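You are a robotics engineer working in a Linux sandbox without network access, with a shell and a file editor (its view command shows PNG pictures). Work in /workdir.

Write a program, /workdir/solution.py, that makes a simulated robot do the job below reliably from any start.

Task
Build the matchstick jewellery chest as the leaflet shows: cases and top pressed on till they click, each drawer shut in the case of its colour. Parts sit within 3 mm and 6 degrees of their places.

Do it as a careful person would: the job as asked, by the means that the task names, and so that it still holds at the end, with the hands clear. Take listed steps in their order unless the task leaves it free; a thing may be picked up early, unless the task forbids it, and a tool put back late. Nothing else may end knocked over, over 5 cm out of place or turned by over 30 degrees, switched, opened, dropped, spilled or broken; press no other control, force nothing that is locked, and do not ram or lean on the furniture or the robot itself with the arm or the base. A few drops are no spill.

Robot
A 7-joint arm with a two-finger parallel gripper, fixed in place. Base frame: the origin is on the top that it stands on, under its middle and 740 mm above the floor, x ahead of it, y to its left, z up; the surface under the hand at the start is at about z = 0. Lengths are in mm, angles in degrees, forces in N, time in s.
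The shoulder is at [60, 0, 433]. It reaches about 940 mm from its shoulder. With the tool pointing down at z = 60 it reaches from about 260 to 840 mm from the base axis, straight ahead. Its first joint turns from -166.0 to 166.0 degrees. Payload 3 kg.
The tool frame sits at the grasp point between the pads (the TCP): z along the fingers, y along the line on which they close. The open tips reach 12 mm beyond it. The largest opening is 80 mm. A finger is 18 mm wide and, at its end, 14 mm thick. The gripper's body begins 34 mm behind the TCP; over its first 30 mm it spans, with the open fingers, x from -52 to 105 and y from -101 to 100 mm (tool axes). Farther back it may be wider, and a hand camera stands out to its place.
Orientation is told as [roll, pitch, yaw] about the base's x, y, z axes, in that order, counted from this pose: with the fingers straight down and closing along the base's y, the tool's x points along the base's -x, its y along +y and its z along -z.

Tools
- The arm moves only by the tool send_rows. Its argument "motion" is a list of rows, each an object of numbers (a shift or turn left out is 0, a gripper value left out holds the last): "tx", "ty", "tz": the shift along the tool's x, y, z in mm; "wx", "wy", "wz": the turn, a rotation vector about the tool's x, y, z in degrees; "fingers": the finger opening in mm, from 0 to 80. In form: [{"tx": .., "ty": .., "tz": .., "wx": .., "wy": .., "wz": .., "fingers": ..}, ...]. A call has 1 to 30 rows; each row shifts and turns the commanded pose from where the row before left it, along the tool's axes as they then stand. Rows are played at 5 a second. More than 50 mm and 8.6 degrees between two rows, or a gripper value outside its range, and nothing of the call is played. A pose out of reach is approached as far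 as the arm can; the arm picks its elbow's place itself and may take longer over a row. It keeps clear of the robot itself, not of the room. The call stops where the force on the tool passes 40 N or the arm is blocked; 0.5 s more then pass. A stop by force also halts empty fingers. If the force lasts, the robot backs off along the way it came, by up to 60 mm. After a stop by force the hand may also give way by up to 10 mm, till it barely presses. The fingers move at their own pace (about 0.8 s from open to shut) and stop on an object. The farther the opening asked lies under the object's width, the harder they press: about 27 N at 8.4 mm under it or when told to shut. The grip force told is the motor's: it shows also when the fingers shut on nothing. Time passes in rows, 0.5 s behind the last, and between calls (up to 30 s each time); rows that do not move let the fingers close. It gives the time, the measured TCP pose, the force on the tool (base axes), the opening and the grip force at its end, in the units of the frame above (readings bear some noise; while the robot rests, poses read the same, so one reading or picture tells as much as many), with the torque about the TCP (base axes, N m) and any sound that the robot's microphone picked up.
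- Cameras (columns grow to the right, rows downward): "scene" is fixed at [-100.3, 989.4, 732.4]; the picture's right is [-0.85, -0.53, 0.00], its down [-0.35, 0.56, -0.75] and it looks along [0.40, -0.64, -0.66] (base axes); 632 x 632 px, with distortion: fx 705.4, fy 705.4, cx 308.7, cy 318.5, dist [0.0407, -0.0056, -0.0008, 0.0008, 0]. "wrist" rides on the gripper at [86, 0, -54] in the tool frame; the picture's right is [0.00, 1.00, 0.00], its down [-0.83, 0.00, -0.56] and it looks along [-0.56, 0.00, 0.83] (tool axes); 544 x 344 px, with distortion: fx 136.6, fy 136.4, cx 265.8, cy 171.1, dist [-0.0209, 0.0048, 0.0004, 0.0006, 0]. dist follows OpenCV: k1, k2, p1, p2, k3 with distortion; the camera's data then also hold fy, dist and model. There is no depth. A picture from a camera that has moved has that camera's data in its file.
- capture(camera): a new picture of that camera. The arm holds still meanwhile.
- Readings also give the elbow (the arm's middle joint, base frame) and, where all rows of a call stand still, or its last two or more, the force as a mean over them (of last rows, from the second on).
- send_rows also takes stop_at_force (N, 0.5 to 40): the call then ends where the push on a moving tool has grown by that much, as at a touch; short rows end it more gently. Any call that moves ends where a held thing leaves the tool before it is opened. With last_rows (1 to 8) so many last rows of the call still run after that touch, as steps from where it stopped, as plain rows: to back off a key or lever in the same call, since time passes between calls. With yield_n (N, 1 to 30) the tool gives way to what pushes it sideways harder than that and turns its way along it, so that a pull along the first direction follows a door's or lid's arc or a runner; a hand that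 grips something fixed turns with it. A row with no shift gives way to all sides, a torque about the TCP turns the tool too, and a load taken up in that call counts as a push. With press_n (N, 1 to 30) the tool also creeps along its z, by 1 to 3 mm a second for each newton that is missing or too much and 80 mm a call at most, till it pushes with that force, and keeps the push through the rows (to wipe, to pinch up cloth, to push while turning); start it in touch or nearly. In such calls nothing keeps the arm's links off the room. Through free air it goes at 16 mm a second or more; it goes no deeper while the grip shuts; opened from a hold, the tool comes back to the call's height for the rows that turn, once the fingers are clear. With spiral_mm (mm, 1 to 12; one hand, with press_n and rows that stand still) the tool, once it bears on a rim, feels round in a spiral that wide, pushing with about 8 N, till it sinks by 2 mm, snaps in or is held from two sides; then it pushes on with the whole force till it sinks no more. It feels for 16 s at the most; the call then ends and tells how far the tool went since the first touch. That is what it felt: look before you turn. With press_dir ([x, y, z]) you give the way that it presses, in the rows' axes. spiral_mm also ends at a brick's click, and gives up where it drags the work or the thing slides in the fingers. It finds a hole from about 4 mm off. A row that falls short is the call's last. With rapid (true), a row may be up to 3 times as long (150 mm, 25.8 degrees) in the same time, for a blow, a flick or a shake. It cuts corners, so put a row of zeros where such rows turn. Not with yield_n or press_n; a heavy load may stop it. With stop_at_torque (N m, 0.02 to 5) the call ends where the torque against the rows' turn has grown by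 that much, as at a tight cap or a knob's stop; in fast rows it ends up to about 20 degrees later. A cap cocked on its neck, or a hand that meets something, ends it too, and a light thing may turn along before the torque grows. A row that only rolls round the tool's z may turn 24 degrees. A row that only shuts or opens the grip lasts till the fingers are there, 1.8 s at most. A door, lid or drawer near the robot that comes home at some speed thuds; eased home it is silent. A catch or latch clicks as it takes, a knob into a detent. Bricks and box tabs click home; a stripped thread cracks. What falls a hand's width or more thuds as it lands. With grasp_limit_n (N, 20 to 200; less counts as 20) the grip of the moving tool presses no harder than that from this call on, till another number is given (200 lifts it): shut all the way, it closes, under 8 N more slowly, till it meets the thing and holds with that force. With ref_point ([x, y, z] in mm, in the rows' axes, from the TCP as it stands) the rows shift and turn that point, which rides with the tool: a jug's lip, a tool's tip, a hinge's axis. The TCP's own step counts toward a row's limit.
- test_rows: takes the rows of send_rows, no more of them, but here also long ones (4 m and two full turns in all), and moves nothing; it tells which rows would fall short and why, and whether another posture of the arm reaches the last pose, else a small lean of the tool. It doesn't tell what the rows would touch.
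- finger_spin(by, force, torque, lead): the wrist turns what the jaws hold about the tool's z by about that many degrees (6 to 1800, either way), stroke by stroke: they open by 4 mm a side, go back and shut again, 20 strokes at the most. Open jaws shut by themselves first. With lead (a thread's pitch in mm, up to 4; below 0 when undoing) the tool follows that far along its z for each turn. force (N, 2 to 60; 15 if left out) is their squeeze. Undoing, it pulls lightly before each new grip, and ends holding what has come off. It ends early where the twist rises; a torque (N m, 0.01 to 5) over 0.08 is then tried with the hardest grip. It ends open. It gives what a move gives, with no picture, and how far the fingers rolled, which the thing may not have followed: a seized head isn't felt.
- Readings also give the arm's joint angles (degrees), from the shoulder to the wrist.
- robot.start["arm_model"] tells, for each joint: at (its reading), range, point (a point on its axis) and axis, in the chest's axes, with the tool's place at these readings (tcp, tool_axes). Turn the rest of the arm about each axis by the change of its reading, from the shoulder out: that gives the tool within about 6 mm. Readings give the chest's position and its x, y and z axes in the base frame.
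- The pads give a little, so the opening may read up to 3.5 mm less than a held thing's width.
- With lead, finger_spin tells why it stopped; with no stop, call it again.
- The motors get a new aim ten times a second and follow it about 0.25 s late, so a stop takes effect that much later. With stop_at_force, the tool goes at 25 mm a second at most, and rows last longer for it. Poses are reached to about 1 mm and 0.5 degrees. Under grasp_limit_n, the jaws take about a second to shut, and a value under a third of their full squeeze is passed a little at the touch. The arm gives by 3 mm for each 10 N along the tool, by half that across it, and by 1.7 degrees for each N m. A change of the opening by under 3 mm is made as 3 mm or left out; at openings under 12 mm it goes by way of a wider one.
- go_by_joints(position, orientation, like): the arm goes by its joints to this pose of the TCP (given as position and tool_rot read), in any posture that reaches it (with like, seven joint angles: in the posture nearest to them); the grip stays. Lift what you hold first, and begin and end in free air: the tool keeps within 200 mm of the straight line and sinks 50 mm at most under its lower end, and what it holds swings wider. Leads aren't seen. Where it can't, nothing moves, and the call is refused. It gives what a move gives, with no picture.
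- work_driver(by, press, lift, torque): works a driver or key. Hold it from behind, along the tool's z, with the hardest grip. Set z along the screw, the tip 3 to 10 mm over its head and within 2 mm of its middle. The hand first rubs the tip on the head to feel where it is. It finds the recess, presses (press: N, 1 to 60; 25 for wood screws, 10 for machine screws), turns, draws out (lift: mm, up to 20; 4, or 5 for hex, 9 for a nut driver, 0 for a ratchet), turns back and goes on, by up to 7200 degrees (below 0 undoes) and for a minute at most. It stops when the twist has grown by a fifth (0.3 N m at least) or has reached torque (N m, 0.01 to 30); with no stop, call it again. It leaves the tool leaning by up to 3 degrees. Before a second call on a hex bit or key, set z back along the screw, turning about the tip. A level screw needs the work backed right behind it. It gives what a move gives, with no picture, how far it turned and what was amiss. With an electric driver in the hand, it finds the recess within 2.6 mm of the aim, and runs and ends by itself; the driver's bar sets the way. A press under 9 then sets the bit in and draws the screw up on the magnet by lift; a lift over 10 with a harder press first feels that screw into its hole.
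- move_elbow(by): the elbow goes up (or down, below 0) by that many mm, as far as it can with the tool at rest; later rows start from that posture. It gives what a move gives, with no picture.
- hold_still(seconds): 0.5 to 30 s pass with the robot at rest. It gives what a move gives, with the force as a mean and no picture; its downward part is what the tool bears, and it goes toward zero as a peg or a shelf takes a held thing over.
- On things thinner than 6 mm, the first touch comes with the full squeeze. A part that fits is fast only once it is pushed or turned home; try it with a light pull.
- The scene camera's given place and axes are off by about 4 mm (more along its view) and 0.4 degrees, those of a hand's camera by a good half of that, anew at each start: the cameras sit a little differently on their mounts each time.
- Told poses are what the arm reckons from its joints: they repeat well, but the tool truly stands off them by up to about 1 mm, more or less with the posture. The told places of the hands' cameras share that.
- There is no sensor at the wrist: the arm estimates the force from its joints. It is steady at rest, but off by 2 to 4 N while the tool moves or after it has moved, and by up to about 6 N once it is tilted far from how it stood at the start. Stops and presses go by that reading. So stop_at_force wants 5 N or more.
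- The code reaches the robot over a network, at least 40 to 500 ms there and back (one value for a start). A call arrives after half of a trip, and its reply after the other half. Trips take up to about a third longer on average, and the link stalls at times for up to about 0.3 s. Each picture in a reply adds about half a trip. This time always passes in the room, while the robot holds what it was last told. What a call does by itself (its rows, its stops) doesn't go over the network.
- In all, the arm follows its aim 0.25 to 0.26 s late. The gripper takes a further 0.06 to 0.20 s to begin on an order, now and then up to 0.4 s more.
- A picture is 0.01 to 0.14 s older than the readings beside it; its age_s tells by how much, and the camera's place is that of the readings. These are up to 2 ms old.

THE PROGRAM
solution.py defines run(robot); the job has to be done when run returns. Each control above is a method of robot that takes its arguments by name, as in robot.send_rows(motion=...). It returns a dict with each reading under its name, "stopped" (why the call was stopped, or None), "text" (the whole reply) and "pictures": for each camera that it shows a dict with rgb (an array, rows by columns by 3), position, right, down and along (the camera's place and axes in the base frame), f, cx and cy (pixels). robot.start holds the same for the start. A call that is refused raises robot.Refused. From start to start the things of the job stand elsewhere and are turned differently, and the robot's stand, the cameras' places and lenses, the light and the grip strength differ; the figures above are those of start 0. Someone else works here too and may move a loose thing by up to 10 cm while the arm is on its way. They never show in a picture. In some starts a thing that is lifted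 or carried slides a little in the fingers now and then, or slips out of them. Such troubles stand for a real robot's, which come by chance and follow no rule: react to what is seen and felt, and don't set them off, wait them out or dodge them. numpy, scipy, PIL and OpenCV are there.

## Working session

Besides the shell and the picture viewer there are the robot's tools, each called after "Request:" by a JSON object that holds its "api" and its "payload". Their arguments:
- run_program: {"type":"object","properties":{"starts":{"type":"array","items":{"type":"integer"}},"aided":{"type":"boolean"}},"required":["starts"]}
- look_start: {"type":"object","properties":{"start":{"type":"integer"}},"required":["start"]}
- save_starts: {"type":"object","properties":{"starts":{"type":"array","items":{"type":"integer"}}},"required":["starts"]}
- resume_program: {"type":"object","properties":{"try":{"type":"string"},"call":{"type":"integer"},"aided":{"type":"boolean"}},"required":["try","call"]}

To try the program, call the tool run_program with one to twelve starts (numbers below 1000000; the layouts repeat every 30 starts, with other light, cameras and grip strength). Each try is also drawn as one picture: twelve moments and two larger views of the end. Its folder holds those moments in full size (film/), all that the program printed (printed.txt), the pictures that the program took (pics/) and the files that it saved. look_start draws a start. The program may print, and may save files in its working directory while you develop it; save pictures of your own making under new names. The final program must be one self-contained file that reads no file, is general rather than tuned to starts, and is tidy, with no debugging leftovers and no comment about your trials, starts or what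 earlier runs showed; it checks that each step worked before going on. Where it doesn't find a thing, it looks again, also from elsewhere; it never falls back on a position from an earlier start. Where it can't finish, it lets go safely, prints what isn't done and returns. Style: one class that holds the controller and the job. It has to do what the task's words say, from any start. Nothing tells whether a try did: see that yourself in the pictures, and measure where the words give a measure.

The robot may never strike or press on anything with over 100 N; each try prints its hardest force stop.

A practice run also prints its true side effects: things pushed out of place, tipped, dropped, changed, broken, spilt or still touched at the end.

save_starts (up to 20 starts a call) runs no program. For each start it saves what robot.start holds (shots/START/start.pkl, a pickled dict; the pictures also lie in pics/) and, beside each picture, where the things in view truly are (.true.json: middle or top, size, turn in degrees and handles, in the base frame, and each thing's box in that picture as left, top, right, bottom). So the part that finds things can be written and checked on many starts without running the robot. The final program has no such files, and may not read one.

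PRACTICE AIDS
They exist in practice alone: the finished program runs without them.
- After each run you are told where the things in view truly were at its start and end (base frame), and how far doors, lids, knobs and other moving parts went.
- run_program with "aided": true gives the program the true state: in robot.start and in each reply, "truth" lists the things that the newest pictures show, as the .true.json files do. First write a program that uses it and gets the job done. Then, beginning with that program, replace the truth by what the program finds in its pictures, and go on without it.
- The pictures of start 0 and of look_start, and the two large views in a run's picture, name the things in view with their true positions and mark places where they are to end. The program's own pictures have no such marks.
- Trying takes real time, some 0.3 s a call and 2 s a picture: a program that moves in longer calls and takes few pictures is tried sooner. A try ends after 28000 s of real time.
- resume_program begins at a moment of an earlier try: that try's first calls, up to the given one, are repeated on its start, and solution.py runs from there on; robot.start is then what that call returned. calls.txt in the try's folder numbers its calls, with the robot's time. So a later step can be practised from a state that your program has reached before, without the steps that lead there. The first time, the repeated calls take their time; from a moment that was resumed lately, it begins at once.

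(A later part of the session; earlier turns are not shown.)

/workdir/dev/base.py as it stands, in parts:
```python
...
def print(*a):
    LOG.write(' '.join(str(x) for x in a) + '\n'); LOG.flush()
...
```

Request:
{"api": "run_program", "payload": {"starts": [1090,1091,1092,1093,1094,1095,1106,1111,1117,1119], "aided": false}}

```text
start 1090: the program ran to its end; ended at 957 s after 549 calls; force stops 0; side effects: none; picture: runs/051_start1090/film.png
truly, at the start (base frame, mm): red little drawer middle [278.0, 180.0, 36.0], turned -90.0 degrees; green little drawer middle [178.0, 280.0, 36.0], turned -90.0 degrees; blue little drawer middle [178.0, 180.0, 36.0], turned -90.0 degrees; yellow little drawer middle [278.0, 280.0, 36.0], turned -90.0 degrees; little mirror middle [379.0, 425.0, 60.0], turned -90.0 degrees; ring cone middle [375.0, 175.0, 45.0], turned -90.0 degrees; ring cone middle [375.0, 120.0, 45.0], turned -90.0 degrees; red drawer case middle [187.0, 705.0, 44.0], turned -90.0 degrees; green drawer case middle [317.0, 585.0, 44.0], turned -90.0 degrees; blue drawer case middle [187.0, 585.0, 44.0], turned -90.0 degrees; yellow drawer case middle [317.0, 705.0, 44.0], turned -90.0 degrees; chest top middle [375.0, 265.0, 40.0], turned -90.0 degrees; jewellery chest leaflet middle [545.0, 338.0, 133.0], turned -91.0 degrees
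truly, at the end (base frame, mm): red little drawer middle [228.0, 426.0, 58.0], turned -90.0 degrees; green little drawer middle [229.0, 425.0, 88.0], turned -90.0 degrees; blue little drawer middle [228.0, 425.0, 118.0], turned -91.0 degrees; yellow little drawer middle [229.0, 425.0, 148.0], turned -90.0 degrees; little mirror middle [256.0, 425.0, 202.0], turned -90.0 degrees; ring cone middle [225.0, 398.0, 194.0], turned -30.0 degrees; ring cone middle [226.0, 452.0, 194.0], turned 54.0 degrees; red drawer case middle [237.0, 425.0, 58.0], turned -90.0 degrees; green drawer case middle [237.0, 425.0, 88.0], turned -90.0 degrees; blue drawer case middle [237.0, 425.0, 118.0], turned -90.0 degrees; yellow drawer case middle [237.0, 425.0, 148.0], turned -90.0 degrees; chest top middle [237.0, 425.0, 174.0], turned -90.0 degrees; chest foot middle [237.0, 425.0, 36.0], turned -90.0 degrees; drawer work board middle [267.0, 425.0, 19.0], turned -90.0 degrees; jewellery chest leaflet middle [545.0, 338.0, 133.0], turned -91.0 degrees
The chest is built.

start 1091: the program ran to its end; ended at 1014 s after 546 calls; force stops 0; side effects: none; picture: runs/051_start1091/film.png
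truly, at the start (base frame, mm): red little drawer middle [328.0, 180.0, 36.0], turned -90.0 degrees; green little drawer middle [228.0, 280.0, 36.0], turned -90.0 degrees; blue little drawer middle [228.0, 180.0, 36.0], turned -90.0 degrees; yellow little drawer middle [328.0, 280.0, 36.0], turned -90.0 degrees; little mirror middle [429.0, 425.0, 60.0], turned -90.0 degrees; ring cone middle [425.0, 175.0, 45.0], turned -90.0 degrees; ring cone middle [425.0, 120.0, 45.0], turned -90.0 degrees; red drawer case middle [237.0, 705.0, 44.0], turned -90.0 degrees; green drawer case middle [367.0, 585.0, 44.0], turned -90.0 degrees; blue drawer case middle [237.0, 585.0, 44.0], turned -90.0 degrees; yellow drawer case middle [367.0, 705.0, 44.0], turned -90.0 degrees; chest top middle [425.0, 265.0, 40.0], turned -90.0 degrees; chest foot middle [287.0, 425.0, 36.0], turned -90.0 degrees; drawer work board middle [317.0, 425.0, 19.0], turned -90.0 degrees
truly, at the end (base frame, mm): red little drawer middle [279.0, 426.0, 58.0], turned -90.0 degrees; green little drawer middle [279.0, 426.0, 88.0], turned -90.0 degrees; blue little drawer middle [279.0, 426.0, 118.0], turned -90.0 degrees; yellow little drawer middle [279.0, 426.0, 148.0], turned -90.0 degrees; little mirror middle [306.0, 426.0, 202.0], turned -90.0 degrees; ring cone middle [276.0, 452.0, 194.0], turned -12.0 degrees; ring cone middle [276.0, 399.0, 194.0], turned -17.0 degrees; red drawer case middle [287.0, 426.0, 58.0], turned -90.0 degrees; green drawer case middle [287.0, 426.0, 88.0], turned -90.0 degrees; blue drawer case middle [287.0, 426.0, 118.0], turned -90.0 degrees; yellow drawer case middle [287.0, 426.0, 148.0], turned -90.0 degrees; chest top middle [287.0, 426.0, 174.0], turned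 -90.0 degrees; chest foot middle [287.0, 426.0, 36.0], turned -90.0 degrees; drawer work board middle [317.0, 425.0, 19.0], turned -90.0 degrees; jewellery chest leaflet middle [592.0, 419.0, 133.0], turned -93.0 degrees
The chest is built.

start 1092: the program ran to its end; ended at 1217 s after 579 calls; force stops 0; side effects: none; picture: runs/051_start1092/film.png
truly, at the start (base frame, mm): red little drawer middle [328.0, 180.0, 36.0], turned -90.0 degrees; green little drawer middle [228.0, 280.0, 36.0], turned -90.0 degrees; blue little drawer middle [228.0, 180.0, 36.0], turned -90.0 degrees; yellow little drawer middle [328.0, 280.0, 36.0], turned -90.0 degrees; little mirror middle [429.0, 425.0, 60.0], turned -90.0 degrees; ring cone middle [425.0, 175.0, 45.0], turned -90.0 degrees; ring cone middle [425.0, 120.0, 45.0], turned -90.0 degrees; red drawer case middle [237.0, 705.0, 44.0], turned -90.0 degrees; green drawer case middle [367.0, 585.0, 44.0], turned -90.0 degrees; blue drawer case middle [237.0, 585.0, 44.0], turned -90.0 degrees; yellow drawer case middle [367.0, 705.0, 44.0], turned -90.0 degrees; chest top middle [425.0, 265.0, 40.0], turned -90.0 degrees
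truly, at the end (base frame, mm): red little drawer middle [279.0, 425.0, 58.0], turned -90.0 degrees; green little drawer middle [279.0, 425.0, 88.0], turned -90.0 degrees; blue little drawer middle [279.0, 425.0, 118.0], turned -90.0 degrees; yellow little drawer middle [279.0, 425.0, 148.0], turned -90.0 degrees; little mirror middle [306.0, 425.0, 202.0], turned -90.0 degrees; ring cone middle [276.0, 398.0, 194.0], turned -12.0 degrees; ring cone middle [276.0, 452.0, 194.0], turned 138.0 degrees; red drawer case middle [287.0, 425.0, 58.0], turned -90.0 degrees; green drawer case middle [287.0, 425.0, 88.0], turned -90.0 degrees; blue drawer case middle [287.0, 425.0, 118.0], turned -90.0 degrees; yellow drawer case middle [287.0, 425.0, 148.0], turned -90.0 degrees; chest top middle [287.0, 425.0, 174.0], turned -90.0 degrees; chest foot middle [287.0, 425.0, 36.0], turned -90.0 degrees; drawer work board middle [317.0, 425.0, 19.0], turned -90.0 degrees; jewellery chest leaflet middle [591.0, 450.0, 133.0], turned -90.0 degrees
The chest is built.

start 1093: the program ran to its end; ended at 1291 s after 689 calls; force stops 0; side effects: none; picture: runs/051_start1093/film.png
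truly, at the start (base frame, mm): red little drawer middle [328.0, 180.0, 36.0], turned -90.0 degrees; green little drawer middle [228.0, 280.0, 36.0], turned -90.0 degrees; blue little drawer middle [228.0, 180.0, 36.0], turned -90.0 degrees; yellow little drawer middle [328.0, 280.0, 36.0], turned -90.0 degrees; little mirror middle [429.0, 425.0, 60.0], turned -90.0 degrees; ring cone middle [425.0, 175.0, 45.0], turned -90.0 degrees; ring cone middle [425.0, 120.0, 45.0], turned -90.0 degrees; red drawer case middle [237.0, 705.0, 44.0], turned -90.0 degrees; green drawer case middle [367.0, 585.0, 44.0], turned -90.0 degrees; blue drawer case middle [237.0, 585.0, 44.0], turned -90.0 degrees; yellow drawer case middle [367.0, 705.0, 44.0], turned -90.0 degrees; chest top middle [425.0, 265.0, 40.0], turned -90.0 degrees; jewellery chest leaflet middle [589.0, 431.0, 133.0], turned -88.0 degrees; drawer work board middle [317.0, 425.0, 19.0], turned -90.0 degrees; chest foot middle [287.0, 425.0, 36.0], turned -90.0 degrees
truly, at the end (base frame, mm): red little drawer middle [279.0, 425.0, 58.0], turned -90.0 degrees; green little drawer middle [279.0, 425.0, 88.0], turned -90.0 degrees; blue little drawer middle [279.0, 425.0, 118.0], turned -90.0 degrees; yellow little drawer middle [279.0, 425.0, 148.0], turned -90.0 degrees; little mirror middle [306.0, 425.0, 202.0], turned -90.0 degrees; ring cone middle [276.0, 452.0, 194.0], turned -25.0 degrees; ring cone middle [276.0, 398.0, 194.0], turned -21.0 degrees; red drawer case middle [287.0, 425.0, 58.0], turned -90.0 degrees; green drawer case middle [287.0, 425.0, 88.0], turned -90.0 degrees; blue drawer case middle [287.0, 425.0, 118.0], turned -90.0 degrees; yellow drawer case middle [287.0, 425.0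, 148.0], turned -90.0 degrees; chest top middle [287.0, 425.0, 174.0], turned -90.0 degrees; chest foot middle [287.0, 425.0, 36.0], turned -90.0 degrees; drawer work board middle [317.0, 425.0, 19.0], turned -90.0 degrees; jewellery chest leaflet middle [589.0, 431.0, 133.0], turned -88.0 degrees
Trouble: the blue case slipped out of the fingers.
Trouble: the yellow case slipped out of the fingers.
Trouble: the blue drawer slipped out of the fingers.
The chest is built.

start 1094: the program ran to its end; ended at 931 s after 558 calls; force stops 0; side effects: none; picture: runs/051_start1094/film.png
truly, at the start (base frame, mm): red little drawer middle [328.0, 180.0, 36.0], turned -90.0 degrees; green little drawer middle [228.0, 280.0, 36.0], turned -90.0 degrees; blue little drawer middle [228.0, 180.0, 36.0], turned -90.0 degrees; yellow little drawer middle [328.0, 280.0, 36.0], turned -90.0 degrees; little mirror middle [429.0, 425.0, 60.0], turned -90.0 degrees; ring cone middle [425.0, 175.0, 45.0], turned -90.0 degrees; ring cone middle [425.0, 120.0, 45.0], turned -90.0 degrees; red drawer case middle [237.0, 705.0, 44.0], turned -90.0 degrees; green drawer case middle [367.0, 585.0, 44.0], turned -90.0 degrees; blue drawer case middle [237.0, 585.0, 44.0], turned -90.0 degrees; yellow drawer case middle [367.0, 705.0, 44.0], turned -90.0 degrees; chest top middle [425.0, 265.0, 40.0], turned -90.0 degrees; jewellery chest leaflet middle [591.0, 397.0, 133.0], turned -91.0 degrees; chest foot middle [287.0, 425.0, 36.0], turned -90.0 degrees; drawer work board middle [317.0, 425.0, 19.0], turned -90.0 degrees
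truly, at the end (base frame, mm): red little drawer middle [279.0, 425.0, 58.0], turned -91.0 degrees; green little drawer middle [279.0, 425.0, 88.0], turned -91.0 degrees; blue little drawer middle [279.0, 425.0, 118.0], turned -91.0 degrees; yellow little drawer middle [279.0, 425.0, 148.0], turned -91.0 degrees; little mirror middle [306.0, 425.0, 202.0], turned -91.0 degrees; ring cone middle [275.0, 399.0, 194.0], turned -23.0 degrees; ring cone middle [276.0, 452.0, 194.0], turned 134.0 degrees; red drawer case middle [287.0, 425.0, 58.0], turned -90.0 degrees; green drawer case middle [287.0, 425.0, 88.0], turned -91.0 degrees; blue drawer case middle [287.0, 425.0, 118.0], turned -91.0 degrees; yellow drawer case middle [287.0, 425.0, 148.0], turned -91.0 degrees; chest top middle [287.0, 425.0, 174.0], turned -91.0 degrees; chest foot middle [287.0, 425.0, 36.0], turned -90.0 degrees; drawer work board middle [317.0, 425.0, 19.0], turned -90.0 degrees; jewellery chest leaflet middle [591.0, 397.0, 133.0], turned -91.0 degrees
The chest is built.

start 1095: the program ran to its end; ended at 953 s after 551 calls; force stops 0; side effects: none; picture: runs/051_start1095/film.png
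truly, at the start (base frame, mm): red little drawer middle [328.0, 130.0, 36.0], turned -90.0 degrees; green little drawer middle [228.0, 230.0, 36.0], turned -90.0 degrees; blue little drawer middle [228.0, 130.0, 36.0], turned -90.0 degrees; yellow little drawer middle [328.0, 230.0, 36.0], turned -90.0 degrees; little mirror middle [429.0, 375.0, 60.0], turned -90.0 degrees; ring cone middle [425.0, 125.0, 45.0], turned -90.0 degrees; ring cone middle [425.0, 70.0, 45.0], turned -90.0 degrees; red drawer case middle [237.0, 655.0, 44.0], turned -90.0 degrees; green drawer case middle [367.0, 535.0, 44.0], turned -90.0 degrees; blue drawer case middle [237.0, 535.0, 44.0], turned -90.0 degrees; yellow drawer case middle [367.0, 655.0, 44.0], turned -90.0 degrees; chest top middle [425.0, 215.0, 40.0], turned -90.0 degrees; chest foot middle [287.0, 375.0, 36.0], turned -90.0 degrees; drawer work board middle [317.0, 375.0, 19.0], turned -90.0 degrees
truly, at the end (base frame, mm): red little drawer middle [279.0, 376.0, 58.0], turned -90.0 degrees; green little drawer middle [279.0, 375.0, 88.0], turned -90.0 degrees; blue little drawer middle [279.0, 376.0, 118.0], turned -90.0 degrees; yellow little drawer middle [279.0, 375.0, 148.0], turned -90.0 degrees; little mirror middle [306.0, 375.0, 202.0], turned -90.0 degrees; ring cone middle [276.0, 348.0, 194.0], turned -23.0 degrees; ring cone middle [276.0, 403.0, 194.0], turned 90.0 degrees; red drawer case middle [287.0, 375.0, 58.0], turned -90.0 degrees; green drawer case middle [287.0, 375.0, 88.0], turned -90.0 degrees; blue drawer case middle [287.0, 375.0, 118.0], turned -90.0 degrees; yellow drawer case middle [287.0, 375.0, 148.0], turned -90.0 degrees; chest top middle [287.0, 375.0, 174.0], turned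 -90.0 degrees; chest foot middle [287.0, 375.0, 36.0], turned -90.0 degrees; drawer work board middle [317.0, 375.0, 19.0], turned -90.0 degrees; jewellery chest leaflet middle [582.0, 403.0, 133.0], turned -90.0 degrees
The chest is built.

start 1106: the program ran to its end; ended at 1056 s after 573 calls; force stops 0; side effects: none; picture: runs/051_start1106/film.png
truly, at the start (base frame, mm): red little drawer middle [230.0, -228.0, 36.0], turned 180.0 degrees; green little drawer middle [330.0, -128.0, 36.0], turned 180.0 degrees; blue little drawer middle [230.0, -128.0, 36.0], turned 180.0 degrees; yellow little drawer middle [330.0, -228.0, 36.0], turned 180.0 degrees; little mirror middle [475.0, -329.0, 60.0], turned 180.0 degrees; ring cone middle [225.0, -325.0, 45.0], turned 180.0 degrees; ring cone middle [170.0, -325.0, 45.0], turned 180.0 degrees; red drawer case middle [755.0, -137.0, 44.0], turned 180.0 degrees; green drawer case middle [635.0, -267.0, 44.0], turned 180.0 degrees; blue drawer case middle [635.0, -137.0, 44.0], turned 180.0 degrees; yellow drawer case middle [755.0, -267.0, 44.0], turned 180.0 degrees; chest top middle [315.0, -325.0, 40.0], turned 180.0 degrees; jewellery chest leaflet middle [477.0, -491.0, 133.0], turned 179.0 degrees; drawer work board middle [475.0, -217.0, 19.0], turned 180.0 degrees; chest foot middle [475.0, -187.0, 36.0], turned 180.0 degrees
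truly, at the end (base frame, mm): red little drawer middle [475.0, -179.0, 58.0], turned -179.0 degrees; green little drawer middle [475.0, -179.0, 88.0], turned -179.0 degrees; blue little drawer middle [475.0, -179.0, 118.0], turned -179.0 degrees; yellow little drawer middle [475.0, -179.0, 148.0], turned -179.0 degrees; little mirror middle [475.0, -206.0, 202.0], turned -179.0 degrees; ring cone middle [502.0, -176.0, 194.0], turned -106.0 degrees; ring cone middle [448.0, -177.0, 194.0], turned -95.0 degrees; red drawer case middle [475.0, -187.0, 58.0], turned -179.0 degrees; green drawer case middle [475.0, -187.0, 88.0], turned -179.0 degrees; blue drawer case middle [475.0, -187.0, 118.0], turned -179.0 degrees; yellow drawer case middle [475.0, -187.0, 148.0], turned -179.0 degrees; chest top middle [475.0, -187.0, 174.0], turned -179.0 degrees; chest foot middle [475.0, -187.0, 36.0], turned -179.0 degrees; drawer work board middle [475.0, -217.0, 19.0], turned 180.0 degrees; jewellery chest leaflet middle [477.0, -491.0, 133.0], turned 179.0 degrees
The chest is built.

start 1111: the program ran to its end; ended at 845 s after 514 calls; force stops 0; side effects: none; picture: runs/051_start1111/film.png
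truly, at the start (base frame, mm): red little drawer middle [359.0, -34.0, 36.0], turned -135.0 degrees; green little drawer middle [360.0, 107.0, 36.0], turned -135.0 degrees; blue little drawer middle [289.0, 36.0, 36.0], turned -135.0 degrees; yellow little drawer middle [430.0, 36.0, 36.0], turned -135.0 degrees; little mirror middle [604.0, 68.0, 60.0], turned -135.0 degrees; ring cone middle [424.0, -106.0, 45.0], turned -135.0 degrees; ring cone middle [385.0, -145.0, 45.0], turned -135.0 degrees; red drawer case middle [666.0, 401.0, 44.0], turned -135.0 degrees; green drawer case middle [673.0, 225.0, 44.0], turned -135.0 degrees; blue drawer case middle [581.0, 317.0, 44.0], turned -135.0 degrees; yellow drawer case middle [758.0, 310.0, 44.0], turned -135.0 degrees; chest top middle [488.0, -43.0, 40.0], turned -135.0 degrees; jewellery chest leaflet middle [747.0, -15.0, 133.0], turned -137.0 degrees; chest foot middle [503.0, 168.0, 36.0], turned -135.0 degrees; drawer work board middle [525.0, 147.0, 19.0], turned -135.0 degrees
truly, at the end (base frame, mm): red little drawer middle [498.0, 174.0, 58.0], turned -135.0 degrees; green little drawer middle [498.0, 174.0, 88.0], turned -135.0 degrees; blue little drawer middle [498.0, 174.0, 118.0], turned -135.0 degrees; yellow little drawer middle [498.0, 174.0, 148.0], turned -135.0 degrees; little mirror middle [517.0, 155.0, 202.0], turned -135.0 degrees; ring cone middle [515.0, 195.0, 194.0], turned -67.0 degrees; ring cone middle [478.0, 157.0, 194.0], turned 13.0 degrees; red drawer case middle [504.0, 168.0, 58.0], turned -135.0 degrees; green drawer case middle [504.0, 168.0, 88.0], turned -135.0 degrees; blue drawer case middle [504.0, 168.0, 118.0], turned -135.0 degrees; yellow drawer case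 middle [504.0, 168.0, 148.0], turned -135.0 degrees; chest top middle [504.0, 168.0, 174.0], turned -135.0 degrees; chest foot middle [504.0, 168.0, 36.0], turned -135.0 degrees; drawer work board middle [525.0, 147.0, 19.0], turned -135.0 degrees; jewellery chest leaflet middle [747.0, -15.0, 133.0], turned -137.0 degrees
The chest is built.

start 1117: the program ran to its end; ended at 903 s after 521 calls; force stops 0; side effects: none; picture: runs/051_start1117/film.png
truly, at the start (base frame, mm): red little drawer middle [359.0, -34.0, 36.0], turned -135.0 degrees; green little drawer middle [360.0, 107.0, 36.0], turned -135.0 degrees; blue little drawer middle [289.0, 36.0, 36.0], turned -135.0 degrees; yellow little drawer middle [430.0, 36.0, 36.0], turned -135.0 degrees; little mirror middle [604.0, 68.0, 60.0], turned -135.0 degrees; ring cone middle [424.0, -106.0, 45.0], turned -135.0 degrees; ring cone middle [385.0, -145.0, 45.0], turned -135.0 degrees; red drawer case middle [666.0, 401.0, 44.0], turned -135.0 degrees; green drawer case middle [673.0, 225.0, 44.0], turned -135.0 degrees; blue drawer case middle [581.0, 317.0, 44.0], turned -135.0 degrees; yellow drawer case middle [758.0, 310.0, 44.0], turned -135.0 degrees; chest top middle [488.0, -43.0, 40.0], turned -135.0 degrees; jewellery chest leaflet middle [682.0, -80.0, 133.0], turned -133.0 degrees; chest foot middle [503.0, 168.0, 36.0], turned -135.0 degrees; drawer work board middle [525.0, 147.0, 19.0], turned -135.0 degrees
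truly, at the end (base frame, mm): red little drawer middle [498.0, 174.0, 58.0], turned -136.0 degrees; green little drawer middle [498.0, 174.0, 88.0], turned -136.0 degrees; blue little drawer middle [498.0, 174.0, 118.0], turned -135.0 degrees; yellow little drawer middle [498.0, 174.0, 148.0], turned -136.0 degrees; little mirror middle [517.0, 155.0, 202.0], turned -136.0 degrees; ring cone middle [515.0, 195.0, 194.0], turned -70.0 degrees; ring cone middle [477.0, 157.0, 194.0], turned -54.0 degrees; red drawer case middle [504.0, 168.0, 58.0], turned -136.0 degrees; green drawer case middle [504.0, 168.0, 88.0], turned -136.0 degrees; blue drawer case middle [504.0, 168.0, 118.0], turned -135.0 degrees; yellow drawer case middle [504.0, 168.0, 148.0], turned -136.0 degrees; chest top middle [504.0, 168.0, 174.0], turned -136.0 degrees; chest foot middle [504.0, 168.0, 36.0], turned -135.0 degrees; drawer work board middle [525.0, 147.0, 19.0], turned -135.0 degrees; jewellery chest leaflet middle [682.0, -80.0, 133.0], turned -133.0 degrees
The chest is built.

start 1119: the program ran to its end; ended at 1069 s after 567 calls; force stops 0; side effects: none; picture: runs/051_start1119/film.png
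truly, at the start (base frame, mm): red little drawer middle [230.0, -228.0, 36.0], turned 180.0 degrees; green little drawer middle [330.0, -128.0, 36.0], turned 180.0 degrees; blue little drawer middle [230.0, -128.0, 36.0], turned 180.0 degrees; yellow little drawer middle [330.0, -228.0, 36.0], turned 180.0 degrees; little mirror middle [475.0, -329.0, 60.0], turned 180.0 degrees; ring cone middle [225.0, -325.0, 45.0], turned 180.0 degrees; ring cone middle [170.0, -325.0, 45.0], turned 180.0 degrees; red drawer case middle [755.0, -137.0, 44.0], turned 180.0 degrees; green drawer case middle [635.0, -267.0, 44.0], turned 180.0 degrees; blue drawer case middle [635.0, -137.0, 44.0], turned 180.0 degrees; yellow drawer case middle [755.0, -267.0, 44.0], turned 180.0 degrees; chest top middle [315.0, -325.0, 40.0], turned 180.0 degrees; jewellery chest leaflet middle [515.0, -497.0, 133.0], turned -180.0 degrees; chest foot middle [475.0, -187.0, 36.0], turned 180.0 degrees; drawer work board middle [475.0, -217.0, 19.0], turned 180.0 degrees
truly, at the end (base frame, mm): red little drawer middle [475.0, -179.0, 58.0], turned 180.0 degrees; green little drawer middle [475.0, -179.0, 88.0], turned 180.0 degrees; blue little drawer middle [475.0, -178.0, 118.0], turned 179.0 degrees; yellow little drawer middle [476.0, -179.0, 148.0], turned 180.0 degrees; little mirror middle [476.0, -206.0, 202.0], turned 180.0 degrees; ring cone middle [502.0, -176.0, 194.0], turned -120.0 degrees; ring cone middle [449.0, -175.0, 194.0], turned -109.0 degrees; red drawer case middle [475.0, -187.0, 58.0], turned 180.0 degrees; green drawer case middle [475.0, -187.0, 88.0], turned 180.0 degrees; blue drawer case middle [475.0, -187.0, 118.0], turned 180.0 degrees; yellow drawer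 case middle [475.0, -187.0, 148.0], turned 180.0 degrees; chest top middle [475.0, -187.0, 174.0], turned 180.0 degrees; chest foot middle [475.0, -187.0, 36.0], turned 180.0 degrees; drawer work board middle [475.0, -217.0, 19.0], turned 180.0 degrees; jewellery chest leaflet middle [515.0, -497.0, 133.0], turned -180.0 degrees
The chest is built.
```

```bash
cd /workdir; for d in runs/051_*; do cmp -s solution.py $d/solution.py && echo "$d same: $(tr '\n' '|' < $d/printed.txt)"; done; ls runs/051_start1093/film; python -c "
from PIL import Image
print(Image.open('runs/051_start1093/film.png').size)"; grep -ciE "thud|crack" runs/051_*/calls.txt; head -5 runs/051_start1093/calls.txt | cut -c1-200
```

```text
runs/051_start1090 same: The chest is built.|
runs/051_start1091 same: The chest is built.|
runs/051_start1092 same: The chest is built.|
runs/051_start1093 same: Trouble: the blue case slipped out of the fingers.|Trouble: the yellow case slipped out of the fingers.|Trouble: the blue drawer slipped out of the fingers.|The chest is built.|
runs/051_start1094 same: The chest is built.|
runs/051_start1095 same: The chest is built.|
runs/051_start1106 same: The chest is built.|
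runs/051_start1111 same: The chest is built.|
runs/051_start1117 same: The chest is built.|
runs/051_start1119 same: The chest is built.|
00_0s.png
01_31s.png
02_93s.png
03_145s.png
04_210s.png
05_295s.png
06_428s.png
07_587s.png
08_766s.png
09_947s.png
10_1114s.png
11_1291s.png
(1280, 1000)
runs/051_start1090/calls.txt:0
runs/051_start1091/calls.txt:0
runs/051_start1092/calls.txt:0
runs/051_start1093/calls.txt:0
runs/051_start1094/calls.txt:0
runs/051_start1095/calls.txt:0
runs/051_start1106/calls.txt:0
runs/051_start1111/calls.txt:0
runs/051_start1117/calls.txt:0
runs/051_start1119/calls.txt:0
1 0.2 s capture
2 7.6 s test_rows
3 11.7 s send_rows
4 12.9 s hold_still
5 13.1 s capture
```

View /workdir/runs/051_start1093/film.png

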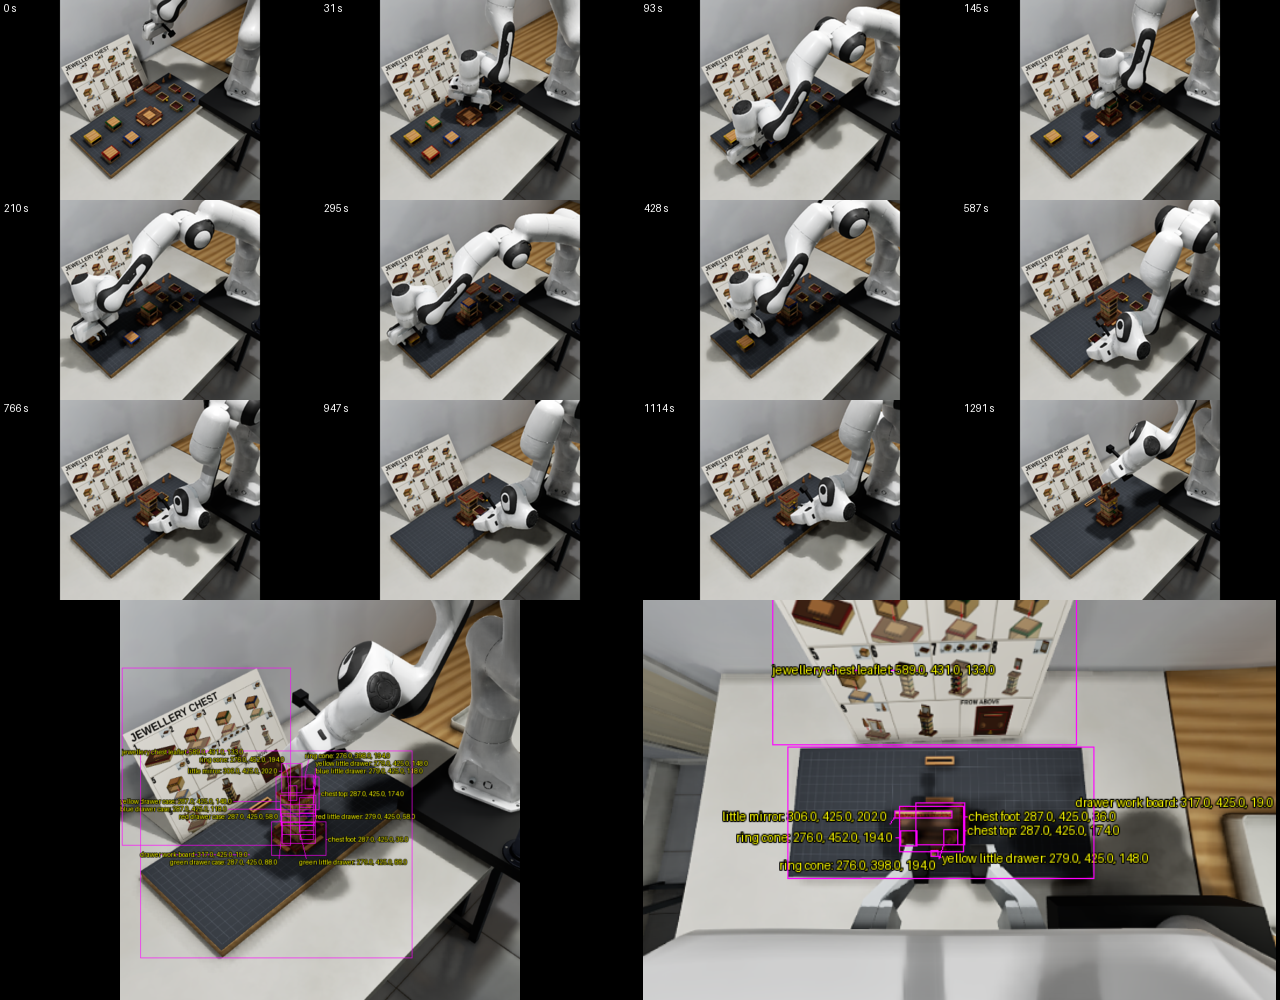

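Request:
{"api": "run_program", "payload": {"starts": [1096,1097,1098,1099,1100,1101,1102,1103,1104,1105], "aided": false}}

```text
start 1096: the program ran to its end; ended at 906 s after 561 calls; force stops 0; side effects: none; picture: runs/052_start1096/film.png
truly, at the start (base frame, mm): red little drawer middle [328.0, 180.0, 36.0], turned -90.0 degrees; green little drawer middle [228.0, 280.0, 36.0], turned -90.0 degrees; blue little drawer middle [228.0, 180.0, 36.0], turned -90.0 degrees; yellow little drawer middle [328.0, 280.0, 36.0], turned -90.0 degrees; little mirror middle [429.0, 425.0, 60.0], turned -90.0 degrees; ring cone middle [425.0, 175.0, 45.0], turned -90.0 degrees; ring cone middle [425.0, 120.0, 45.0], turned -90.0 degrees; red drawer case middle [237.0, 705.0, 44.0], turned -90.0 degrees; green drawer case middle [367.0, 585.0, 44.0], turned -90.0 degrees; blue drawer case middle [237.0, 585.0, 44.0], turned -90.0 degrees; yellow drawer case middle [367.0, 705.0, 44.0], turned -90.0 degrees; chest top middle [425.0, 265.0, 40.0], turned -90.0 degrees; chest foot middle [287.0, 425.0, 36.0], turned -90.0 degrees; jewellery chest leaflet middle [592.0, 366.0, 133.0], turned -91.0 degrees; drawer work board middle [317.0, 425.0, 19.0], turned -90.0 degrees
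truly, at the end (base frame, mm): red little drawer middle [279.0, 425.0, 58.0], turned -90.0 degrees; green little drawer middle [279.0, 425.0, 88.0], turned -90.0 degrees; blue little drawer middle [279.0, 425.0, 118.0], turned -90.0 degrees; yellow little drawer middle [279.0, 425.0, 148.0], turned -90.0 degrees; little mirror middle [306.0, 425.0, 202.0], turned -90.0 degrees; ring cone middle [276.0, 399.0, 194.0], turned -21.0 degrees; ring cone middle [276.0, 452.0, 194.0], turned 129.0 degrees; red drawer case middle [287.0, 426.0, 58.0], turned -90.0 degrees; green drawer case middle [287.0, 426.0, 88.0], turned -90.0 degrees; blue drawer case middle [287.0, 426.0, 118.0], turned -90.0 degrees; yellow drawer case middle [287.0, 426.0, 148.0], turned -90.0 degrees; chest top middle [287.0, 426.0, 174.0], turned -90.0 degrees; chest foot middle [287.0, 426.0, 36.0], turned -90.0 degrees; drawer work board middle [317.0, 425.0, 19.0], turned -90.0 degrees; jewellery chest leaflet middle [592.0, 366.0, 133.0], turned -91.0 degrees
The chest is built.

start 1097: the program ran to its end; ended at 1010 s after 564 calls; force stops 0; side effects: none; picture: runs/052_start1097/film.png
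truly, at the start (base frame, mm): red little drawer middle [328.0, 180.0, 36.0], turned -90.0 degrees; green little drawer middle [228.0, 280.0, 36.0], turned -90.0 degrees; blue little drawer middle [228.0, 180.0, 36.0], turned -90.0 degrees; yellow little drawer middle [328.0, 280.0, 36.0], turned -90.0 degrees; little mirror middle [429.0, 425.0, 60.0], turned -90.0 degrees; ring cone middle [425.0, 175.0, 45.0], turned -90.0 degrees; ring cone middle [425.0, 120.0, 45.0], turned -90.0 degrees; red drawer case middle [237.0, 705.0, 44.0], turned -90.0 degrees; green drawer case middle [367.0, 585.0, 44.0], turned -90.0 degrees; blue drawer case middle [237.0, 585.0, 44.0], turned -90.0 degrees; yellow drawer case middle [367.0, 705.0, 44.0], turned -90.0 degrees; chest top middle [425.0, 265.0, 40.0], turned -90.0 degrees; chest foot middle [287.0, 425.0, 36.0], turned -90.0 degrees; drawer work board middle [317.0, 425.0, 19.0], turned -90.0 degrees; jewellery chest leaflet middle [591.0, 318.0, 133.0], turned -87.0 degrees
truly, at the end (base frame, mm): red little drawer middle [279.0, 425.0, 58.0], turned -90.0 degrees; green little drawer middle [279.0, 425.0, 88.0], turned -90.0 degrees; blue little drawer middle [279.0, 425.0, 118.0], turned -91.0 degrees; yellow little drawer middle [279.0, 425.0, 148.0], turned -90.0 degrees; little mirror middle [306.0, 425.0, 202.0], turned -90.0 degrees; ring cone middle [276.0, 452.0, 194.0], turned -9.0 degrees; ring cone middle [276.0, 398.0, 194.0], turned 89.0 degrees; red drawer case middle [287.0, 425.0, 58.0], turned -90.0 degrees; green drawer case middle [287.0, 425.0, 88.0], turned -90.0 degrees; blue drawer case middle [287.0, 425.0, 118.0], turned -90.0 degrees; yellow drawer case middle [287.0, 425.0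, 148.0], turned -90.0 degrees; chest top middle [287.0, 425.0, 174.0], turned -90.0 degrees; chest foot middle [287.0, 425.0, 36.0], turned -90.0 degrees; drawer work board middle [317.0, 425.0, 19.0], turned -90.0 degrees; jewellery chest leaflet middle [591.0, 318.0, 133.0], turned -87.0 degrees
The chest is built.

start 1098: the program ran to its end; ended at 902 s after 535 calls; force stops 0; side effects: none; picture: runs/052_start1098/film.png
truly, at the start (base frame, mm): red little drawer middle [328.0, 230.0, 36.0], turned -90.0 degrees; green little drawer middle [228.0, 330.0, 36.0], turned -90.0 degrees; blue little drawer middle [228.0, 230.0, 36.0], turned -90.0 degrees; yellow little drawer middle [328.0, 330.0, 36.0], turned -90.0 degrees; little mirror middle [429.0, 475.0, 60.0], turned -90.0 degrees; ring cone middle [425.0, 225.0, 45.0], turned -90.0 degrees; ring cone middle [425.0, 170.0, 45.0], turned -90.0 degrees; red drawer case middle [237.0, 755.0, 44.0], turned -90.0 degrees; green drawer case middle [367.0, 635.0, 44.0], turned -90.0 degrees; blue drawer case middle [237.0, 635.0, 44.0], turned -90.0 degrees; yellow drawer case middle [367.0, 755.0, 44.0], turned -90.0 degrees; chest top middle [425.0, 315.0, 40.0], turned -90.0 degrees; jewellery chest leaflet middle [591.0, 489.0, 133.0], turned -92.0 degrees; drawer work board middle [317.0, 475.0, 19.0], turned -90.0 degrees; chest foot middle [287.0, 475.0, 36.0], turned -90.0 degrees
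truly, at the end (base frame, mm): red little drawer middle [279.0, 476.0, 58.0], turned -90.0 degrees; green little drawer middle [279.0, 475.0, 88.0], turned -90.0 degrees; blue little drawer middle [279.0, 476.0, 118.0], turned -90.0 degrees; yellow little drawer middle [279.0, 475.0, 148.0], turned -89.0 degrees; little mirror middle [306.0, 476.0, 202.0], turned -90.0 degrees; ring cone middle [276.0, 503.0, 194.0], turned -27.0 degrees; ring cone middle [276.0, 448.0, 194.0], turned -25.0 degrees; red drawer case middle [287.0, 476.0, 58.0], turned -90.0 degrees; green drawer case middle [287.0, 476.0, 88.0], turned -90.0 degrees; blue drawer case middle [287.0, 476.0, 118.0], turned -90.0 degrees; yellow drawer case middle [287.0, 476.0, 148.0], turned -89.0 degrees; chest top middle [287.0, 476.0, 174.0], turned -89.0 degrees; chest foot middle [287.0, 476.0, 36.0], turned -90.0 degrees; drawer work board middle [317.0, 475.0, 19.0], turned -90.0 degrees; jewellery chest leaflet middle [591.0, 489.0, 133.0], turned -92.0 degrees
The chest is built.

start 1099: the program ran to its end; ended at 901 s after 555 calls; force stops 0; side effects: none; picture: runs/052_start1099/film.png
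truly, at the start (base frame, mm): red little drawer middle [328.0, 180.0, 36.0], turned -90.0 degrees; green little drawer middle [228.0, 280.0, 36.0], turned -90.0 degrees; blue little drawer middle [228.0, 180.0, 36.0], turned -90.0 degrees; yellow little drawer middle [328.0, 280.0, 36.0], turned -90.0 degrees; little mirror middle [429.0, 425.0, 60.0], turned -90.0 degrees; ring cone middle [425.0, 175.0, 45.0], turned -90.0 degrees; ring cone middle [425.0, 120.0, 45.0], turned -90.0 degrees; red drawer case middle [237.0, 705.0, 44.0], turned -90.0 degrees; green drawer case middle [367.0, 585.0, 44.0], turned -90.0 degrees; blue drawer case middle [237.0, 585.0, 44.0], turned -90.0 degrees; yellow drawer case middle [367.0, 705.0, 44.0], turned -90.0 degrees; chest top middle [425.0, 265.0, 40.0], turned -90.0 degrees; chest foot middle [287.0, 425.0, 36.0], turned -90.0 degrees; drawer work board middle [317.0, 425.0, 19.0], turned -90.0 degrees; jewellery chest leaflet middle [597.0, 398.0, 133.0], turned -89.0 degrees
truly, at the end (base frame, mm): red little drawer middle [279.0, 425.0, 58.0], turned -90.0 degrees; green little drawer middle [279.0, 425.0, 88.0], turned -90.0 degrees; blue little drawer middle [279.0, 426.0, 118.0], turned -90.0 degrees; yellow little drawer middle [279.0, 425.0, 148.0], turned -90.0 degrees; little mirror middle [307.0, 425.0, 202.0], turned -90.0 degrees; ring cone middle [276.0, 399.0, 194.0], turned -13.0 degrees; ring cone middle [276.0, 453.0, 194.0], turned 125.0 degrees; red drawer case middle [287.0, 426.0, 58.0], turned -90.0 degrees; green drawer case middle [287.0, 426.0, 88.0], turned -90.0 degrees; blue drawer case middle [287.0, 426.0, 118.0], turned -90.0 degrees; yellow drawer case middle [287.0, 426.0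, 148.0], turned -90.0 degrees; chest top middle [287.0, 426.0, 174.0], turned -90.0 degrees; chest foot middle [287.0, 426.0, 36.0], turned -90.0 degrees; drawer work board middle [317.0, 425.0, 19.0], turned -90.0 degrees; jewellery chest leaflet middle [597.0, 398.0, 133.0], turned -89.0 degrees
The chest is built.

start 1100: the program ran to its end; ended at 930 s after 557 calls; force stops 0; side effects: none; picture: runs/052_start1100/film.png
truly, at the start (base frame, mm): red little drawer middle [328.0, 180.0, 36.0], turned -90.0 degrees; green little drawer middle [228.0, 280.0, 36.0], turned -90.0 degrees; blue little drawer middle [228.0, 180.0, 36.0], turned -90.0 degrees; yellow little drawer middle [328.0, 280.0, 36.0], turned -90.0 degrees; little mirror middle [429.0, 425.0, 60.0], turned -90.0 degrees; ring cone middle [425.0, 175.0, 45.0], turned -90.0 degrees; ring cone middle [425.0, 120.0, 45.0], turned -90.0 degrees; red drawer case middle [237.0, 705.0, 44.0], turned -90.0 degrees; green drawer case middle [367.0, 585.0, 44.0], turned -90.0 degrees; blue drawer case middle [237.0, 585.0, 44.0], turned -90.0 degrees; yellow drawer case middle [367.0, 705.0, 44.0], turned -90.0 degrees; chest top middle [425.0, 265.0, 40.0], turned -90.0 degrees; jewellery chest leaflet middle [598.0, 425.0, 133.0], turned -90.0 degrees; chest foot middle [287.0, 425.0, 36.0], turned -90.0 degrees; drawer work board middle [317.0, 425.0, 19.0], turned -90.0 degrees
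truly, at the end (base frame, mm): red little drawer middle [279.0, 425.0, 58.0], turned -90.0 degrees; green little drawer middle [279.0, 425.0, 88.0], turned -90.0 degrees; blue little drawer middle [279.0, 425.0, 118.0], turned -90.0 degrees; yellow little drawer middle [279.0, 425.0, 148.0], turned -90.0 degrees; little mirror middle [306.0, 425.0, 202.0], turned -90.0 degrees; ring cone middle [276.0, 452.0, 194.0], turned -30.0 degrees; ring cone middle [276.0, 399.0, 194.0], turned -20.0 degrees; red drawer case middle [287.0, 425.0, 58.0], turned -90.0 degrees; green drawer case middle [287.0, 425.0, 88.0], turned -90.0 degrees; blue drawer case middle [287.0, 425.0, 118.0], turned -90.0 degrees; yellow drawer case middle [287.0, 425.0, 148.0], turned -90.0 degrees; chest top middle [287.0, 425.0, 174.0], turned -90.0 degrees; chest foot middle [287.0, 425.0, 36.0], turned -90.0 degrees; drawer work board middle [317.0, 425.0, 19.0], turned -90.0 degrees; jewellery chest leaflet middle [598.0, 425.0, 133.0], turned -90.0 degrees
The chest is built.

start 1101: the program ran to its end; ended at 873 s after 549 calls; force stops 0; side effects: none; picture: runs/052_start1101/film.png
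truly, at the start (base frame, mm): red little drawer middle [278.0, 180.0, 36.0], turned -90.0 degrees; green little drawer middle [178.0, 280.0, 36.0], turned -90.0 degrees; blue little drawer middle [178.0, 180.0, 36.0], turned -90.0 degrees; yellow little drawer middle [278.0, 280.0, 36.0], turned -90.0 degrees; little mirror middle [379.0, 425.0, 60.0], turned -90.0 degrees; ring cone middle [375.0, 175.0, 45.0], turned -90.0 degrees; ring cone middle [375.0, 120.0, 45.0], turned -90.0 degrees; red drawer case middle [187.0, 705.0, 44.0], turned -90.0 degrees; green drawer case middle [317.0, 585.0, 44.0], turned -90.0 degrees; blue drawer case middle [187.0, 585.0, 44.0], turned -90.0 degrees; yellow drawer case middle [317.0, 705.0, 44.0], turned -90.0 degrees; chest top middle [375.0, 265.0, 40.0], turned -90.0 degrees; chest foot middle [237.0, 425.0, 36.0], turned -90.0 degrees; drawer work board middle [267.0, 425.0, 19.0], turned -90.0 degrees
truly, at the end (base frame, mm): red little drawer middle [229.0, 425.0, 58.0], turned -90.0 degrees; green little drawer middle [229.0, 425.0, 88.0], turned -90.0 degrees; blue little drawer middle [229.0, 426.0, 118.0], turned -90.0 degrees; yellow little drawer middle [229.0, 426.0, 148.0], turned -90.0 degrees; little mirror middle [256.0, 425.0, 202.0], turned -91.0 degrees; ring cone middle [226.0, 452.0, 194.0], turned -24.0 degrees; ring cone middle [226.0, 398.0, 194.0], turned 122.0 degrees; red drawer case middle [237.0, 425.0, 58.0], turned -90.0 degrees; green drawer case middle [237.0, 425.0, 88.0], turned -90.0 degrees; blue drawer case middle [237.0, 425.0, 118.0], turned -90.0 degrees; yellow drawer case middle [237.0, 425.0, 148.0], turned -90.0 degrees; chest top middle [237.0, 425.0, 174.0], turned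 -90.0 degrees; chest foot middle [237.0, 425.0, 36.0], turned -90.0 degrees; drawer work board middle [267.0, 425.0, 19.0], turned -90.0 degrees; jewellery chest leaflet middle [542.0, 401.0, 133.0], turned -89.0 degrees
The chest is built.

start 1102: the program ran to its end; ended at 858 s after 544 calls; force stops 0; side effects: none; picture: runs/052_start1102/film.png
truly, at the start (base frame, mm): red little drawer middle [278.0, 180.0, 36.0], turned -90.0 degrees; green little drawer middle [178.0, 280.0, 36.0], turned -90.0 degrees; blue little drawer middle [178.0, 180.0, 36.0], turned -90.0 degrees; yellow little drawer middle [278.0, 280.0, 36.0], turned -90.0 degrees; little mirror middle [379.0, 425.0, 60.0], turned -90.0 degrees; ring cone middle [375.0, 175.0, 45.0], turned -90.0 degrees; ring cone middle [375.0, 120.0, 45.0], turned -90.0 degrees; red drawer case middle [187.0, 705.0, 44.0], turned -90.0 degrees; green drawer case middle [317.0, 585.0, 44.0], turned -90.0 degrees; blue drawer case middle [187.0, 585.0, 44.0], turned -90.0 degrees; yellow drawer case middle [317.0, 705.0, 44.0], turned -90.0 degrees; chest top middle [375.0, 265.0, 40.0], turned -90.0 degrees; jewellery chest leaflet middle [549.0, 364.0, 133.0], turned -91.0 degrees; chest foot middle [237.0, 425.0, 36.0], turned -90.0 degrees; drawer work board middle [267.0, 425.0, 19.0], turned -90.0 degrees
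truly, at the end (base frame, mm): red little drawer middle [229.0, 425.0, 58.0], turned -90.0 degrees; green little drawer middle [229.0, 425.0, 88.0], turned -90.0 degrees; blue little drawer middle [229.0, 425.0, 118.0], turned -90.0 degrees; yellow little drawer middle [229.0, 425.0, 148.0], turned -90.0 degrees; little mirror middle [256.0, 425.0, 202.0], turned -91.0 degrees; ring cone middle [226.0, 452.0, 194.0], turned -5.0 degrees; ring cone middle [225.0, 399.0, 194.0], turned -18.0 degrees; red drawer case middle [237.0, 425.0, 58.0], turned -90.0 degrees; green drawer case middle [237.0, 425.0, 88.0], turned -90.0 degrees; blue drawer case middle [237.0, 425.0, 118.0], turned -90.0 degrees; yellow drawer case middle [237.0, 425.0, 148.0], turned -90.0 degrees; chest top middle [237.0, 425.0, 174.0], turned -91.0 degrees; chest foot middle [237.0, 425.0, 36.0], turned -90.0 degrees; drawer work board middle [267.0, 425.0, 19.0], turned -90.0 degrees; jewellery chest leaflet middle [549.0, 364.0, 133.0], turned -91.0 degrees
The chest is built.

start 1103: the program ran to its end; ended at 972 s after 543 calls; force stops 0; side effects: none; picture: runs/052_start1103/film.png
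truly, at the start (base frame, mm): red little drawer middle [278.0, 180.0, 36.0], turned -90.0 degrees; green little drawer middle [178.0, 280.0, 36.0], turned -90.0 degrees; blue little drawer middle [178.0, 180.0, 36.0], turned -90.0 degrees; yellow little drawer middle [278.0, 280.0, 36.0], turned -90.0 degrees; little mirror middle [379.0, 425.0, 60.0], turned -90.0 degrees; ring cone middle [375.0, 175.0, 45.0], turned -90.0 degrees; ring cone middle [375.0, 120.0, 45.0], turned -90.0 degrees; red drawer case middle [187.0, 705.0, 44.0], turned -90.0 degrees; green drawer case middle [317.0, 585.0, 44.0], turned -90.0 degrees; blue drawer case middle [187.0, 585.0, 44.0], turned -90.0 degrees; yellow drawer case middle [317.0, 705.0, 44.0], turned -90.0 degrees; chest top middle [375.0, 265.0, 40.0], turned -90.0 degrees; chest foot middle [237.0, 425.0, 36.0], turned -90.0 degrees; drawer work board middle [267.0, 425.0, 19.0], turned -90.0 degrees; jewellery chest leaflet middle [539.0, 458.0, 133.0], turned -87.0 degrees
truly, at the end (base frame, mm): red little drawer middle [229.0, 426.0, 58.0], turned -90.0 degrees; green little drawer middle [229.0, 426.0, 88.0], turned -90.0 degrees; blue little drawer middle [229.0, 425.0, 118.0], turned -90.0 degrees; yellow little drawer middle [229.0, 425.0, 148.0], turned -90.0 degrees; little mirror middle [256.0, 425.0, 202.0], turned -90.0 degrees; ring cone middle [226.0, 398.0, 194.0], turned -9.0 degrees; ring cone middle [226.0, 452.0, 194.0], turned 135.0 degrees; red drawer case middle [237.0, 425.0, 58.0], turned -90.0 degrees; green drawer case middle [237.0, 425.0, 88.0], turned -90.0 degrees; blue drawer case middle [237.0, 425.0, 118.0], turned -90.0 degrees; yellow drawer case middle [237.0, 425.0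, 148.0], turned -90.0 degrees; chest top middle [237.0, 425.0, 174.0], turned -90.0 degrees; chest foot middle [237.0, 425.0, 36.0], turned -90.0 degrees; drawer work board middle [267.0, 425.0, 19.0], turned -90.0 degrees; jewellery chest leaflet middle [539.0, 458.0, 133.0], turned -87.0 degrees
The chest is built.

start 1104: the program ran to its end; ended at 2375 s after 933 calls; force stops 0; side effects: none; picture: runs/052_start1104/film.png
truly, at the start (base frame, mm): red little drawer middle [328.0, 180.0, 36.0], turned -90.0 degrees; green little drawer middle [228.0, 280.0, 36.0], turned -90.0 degrees; blue little drawer middle [228.0, 180.0, 36.0], turned -90.0 degrees; yellow little drawer middle [328.0, 280.0, 36.0], turned -90.0 degrees; little mirror middle [429.0, 425.0, 60.0], turned -90.0 degrees; ring cone middle [425.0, 175.0, 45.0], turned -90.0 degrees; ring cone middle [425.0, 120.0, 45.0], turned -90.0 degrees; red drawer case middle [237.0, 705.0, 44.0], turned -90.0 degrees; green drawer case middle [367.0, 585.0, 44.0], turned -90.0 degrees; blue drawer case middle [237.0, 585.0, 44.0], turned -90.0 degrees; yellow drawer case middle [367.0, 705.0, 44.0], turned -90.0 degrees; chest top middle [425.0, 265.0, 40.0], turned -90.0 degrees; chest foot middle [287.0, 425.0, 36.0], turned -90.0 degrees; drawer work board middle [317.0, 425.0, 19.0], turned -90.0 degrees
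truly, at the end (base frame, mm): red little drawer middle [279.0, 426.0, 58.0], turned -90.0 degrees; green little drawer middle [279.0, 426.0, 88.0], turned -90.0 degrees; blue little drawer middle [279.0, 426.0, 118.0], turned -90.0 degrees; yellow little drawer middle [279.0, 426.0, 148.0], turned -90.0 degrees; little mirror middle [306.0, 425.0, 202.0], turned -89.0 degrees; ring cone middle [277.0, 399.0, 194.0], turned -29.0 degrees; ring cone middle [276.0, 452.0, 194.0], turned 136.0 degrees; red drawer case middle [287.0, 426.0, 58.0], turned -90.0 degrees; green drawer case middle [287.0, 426.0, 88.0], turned -90.0 degrees; blue drawer case middle [287.0, 426.0, 118.0], turned -90.0 degrees; yellow drawer case middle [287.0, 426.0, 148.0], turned -90.0 degrees; chest top middle [287.0, 426.0, 174.0], turned -89.0 degrees; chest foot middle [287.0, 426.0, 36.0], turned -90.0 degrees; drawer work board middle [317.0, 425.0, 19.0], turned -90.0 degrees; jewellery chest leaflet middle [591.0, 437.0, 133.0], turned -91.0 degrees
Trouble: the top slipped out of the fingers.
The chest is built.

start 1105: the program ran to its end; ended at 979 s after 595 calls; force stops 0; side effects: none; picture: runs/052_start1105/film.png
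truly, at the start (base frame, mm): red little drawer middle [328.0, 180.0, 36.0], turned -90.0 degrees; green little drawer middle [228.0, 280.0, 36.0], turned -90.0 degrees; blue little drawer middle [228.0, 180.0, 36.0], turned -90.0 degrees; yellow little drawer middle [328.0, 280.0, 36.0], turned -90.0 degrees; little mirror middle [429.0, 425.0, 60.0], turned -90.0 degrees; ring cone middle [425.0, 175.0, 45.0], turned -90.0 degrees; ring cone middle [425.0, 120.0, 45.0], turned -90.0 degrees; red drawer case middle [237.0, 705.0, 44.0], turned -90.0 degrees; green drawer case middle [367.0, 585.0, 44.0], turned -90.0 degrees; blue drawer case middle [237.0, 585.0, 44.0], turned -90.0 degrees; yellow drawer case middle [367.0, 705.0, 44.0], turned -90.0 degrees; chest top middle [425.0, 265.0, 40.0], turned -90.0 degrees; jewellery chest leaflet middle [590.0, 395.0, 133.0], turned -90.0 degrees
truly, at the end (base frame, mm): red little drawer middle [279.0, 426.0, 58.0], turned -90.0 degrees; green little drawer middle [279.0, 426.0, 88.0], turned -90.0 degrees; blue little drawer middle [279.0, 426.0, 118.0], turned -90.0 degrees; yellow little drawer middle [279.0, 426.0, 148.0], turned -91.0 degrees; little mirror middle [306.0, 425.0, 202.0], turned -90.0 degrees; ring cone middle [275.0, 398.0, 194.0], turned -24.0 degrees; ring cone middle [276.0, 453.0, 194.0], turned 124.0 degrees; red drawer case middle [287.0, 425.0, 58.0], turned -90.0 degrees; green drawer case middle [287.0, 425.0, 88.0], turned -90.0 degrees; blue drawer case middle [287.0, 425.0, 118.0], turned -90.0 degrees; yellow drawer case middle [287.0, 425.0, 148.0], turned -91.0 degrees; chest top middle [287.0, 425.0, 174.0], turned -91.0 degrees; chest foot middle [287.0, 425.0, 36.0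], turned -90.0 degrees; drawer work board middle [317.0, 425.0, 19.0], turned -90.0 degrees; jewellery chest leaflet middle [590.0, 395.0, 133.0], turned -90.0 degrees
Trouble: the red drawer slipped out of the fingers.
The chest is built.
```

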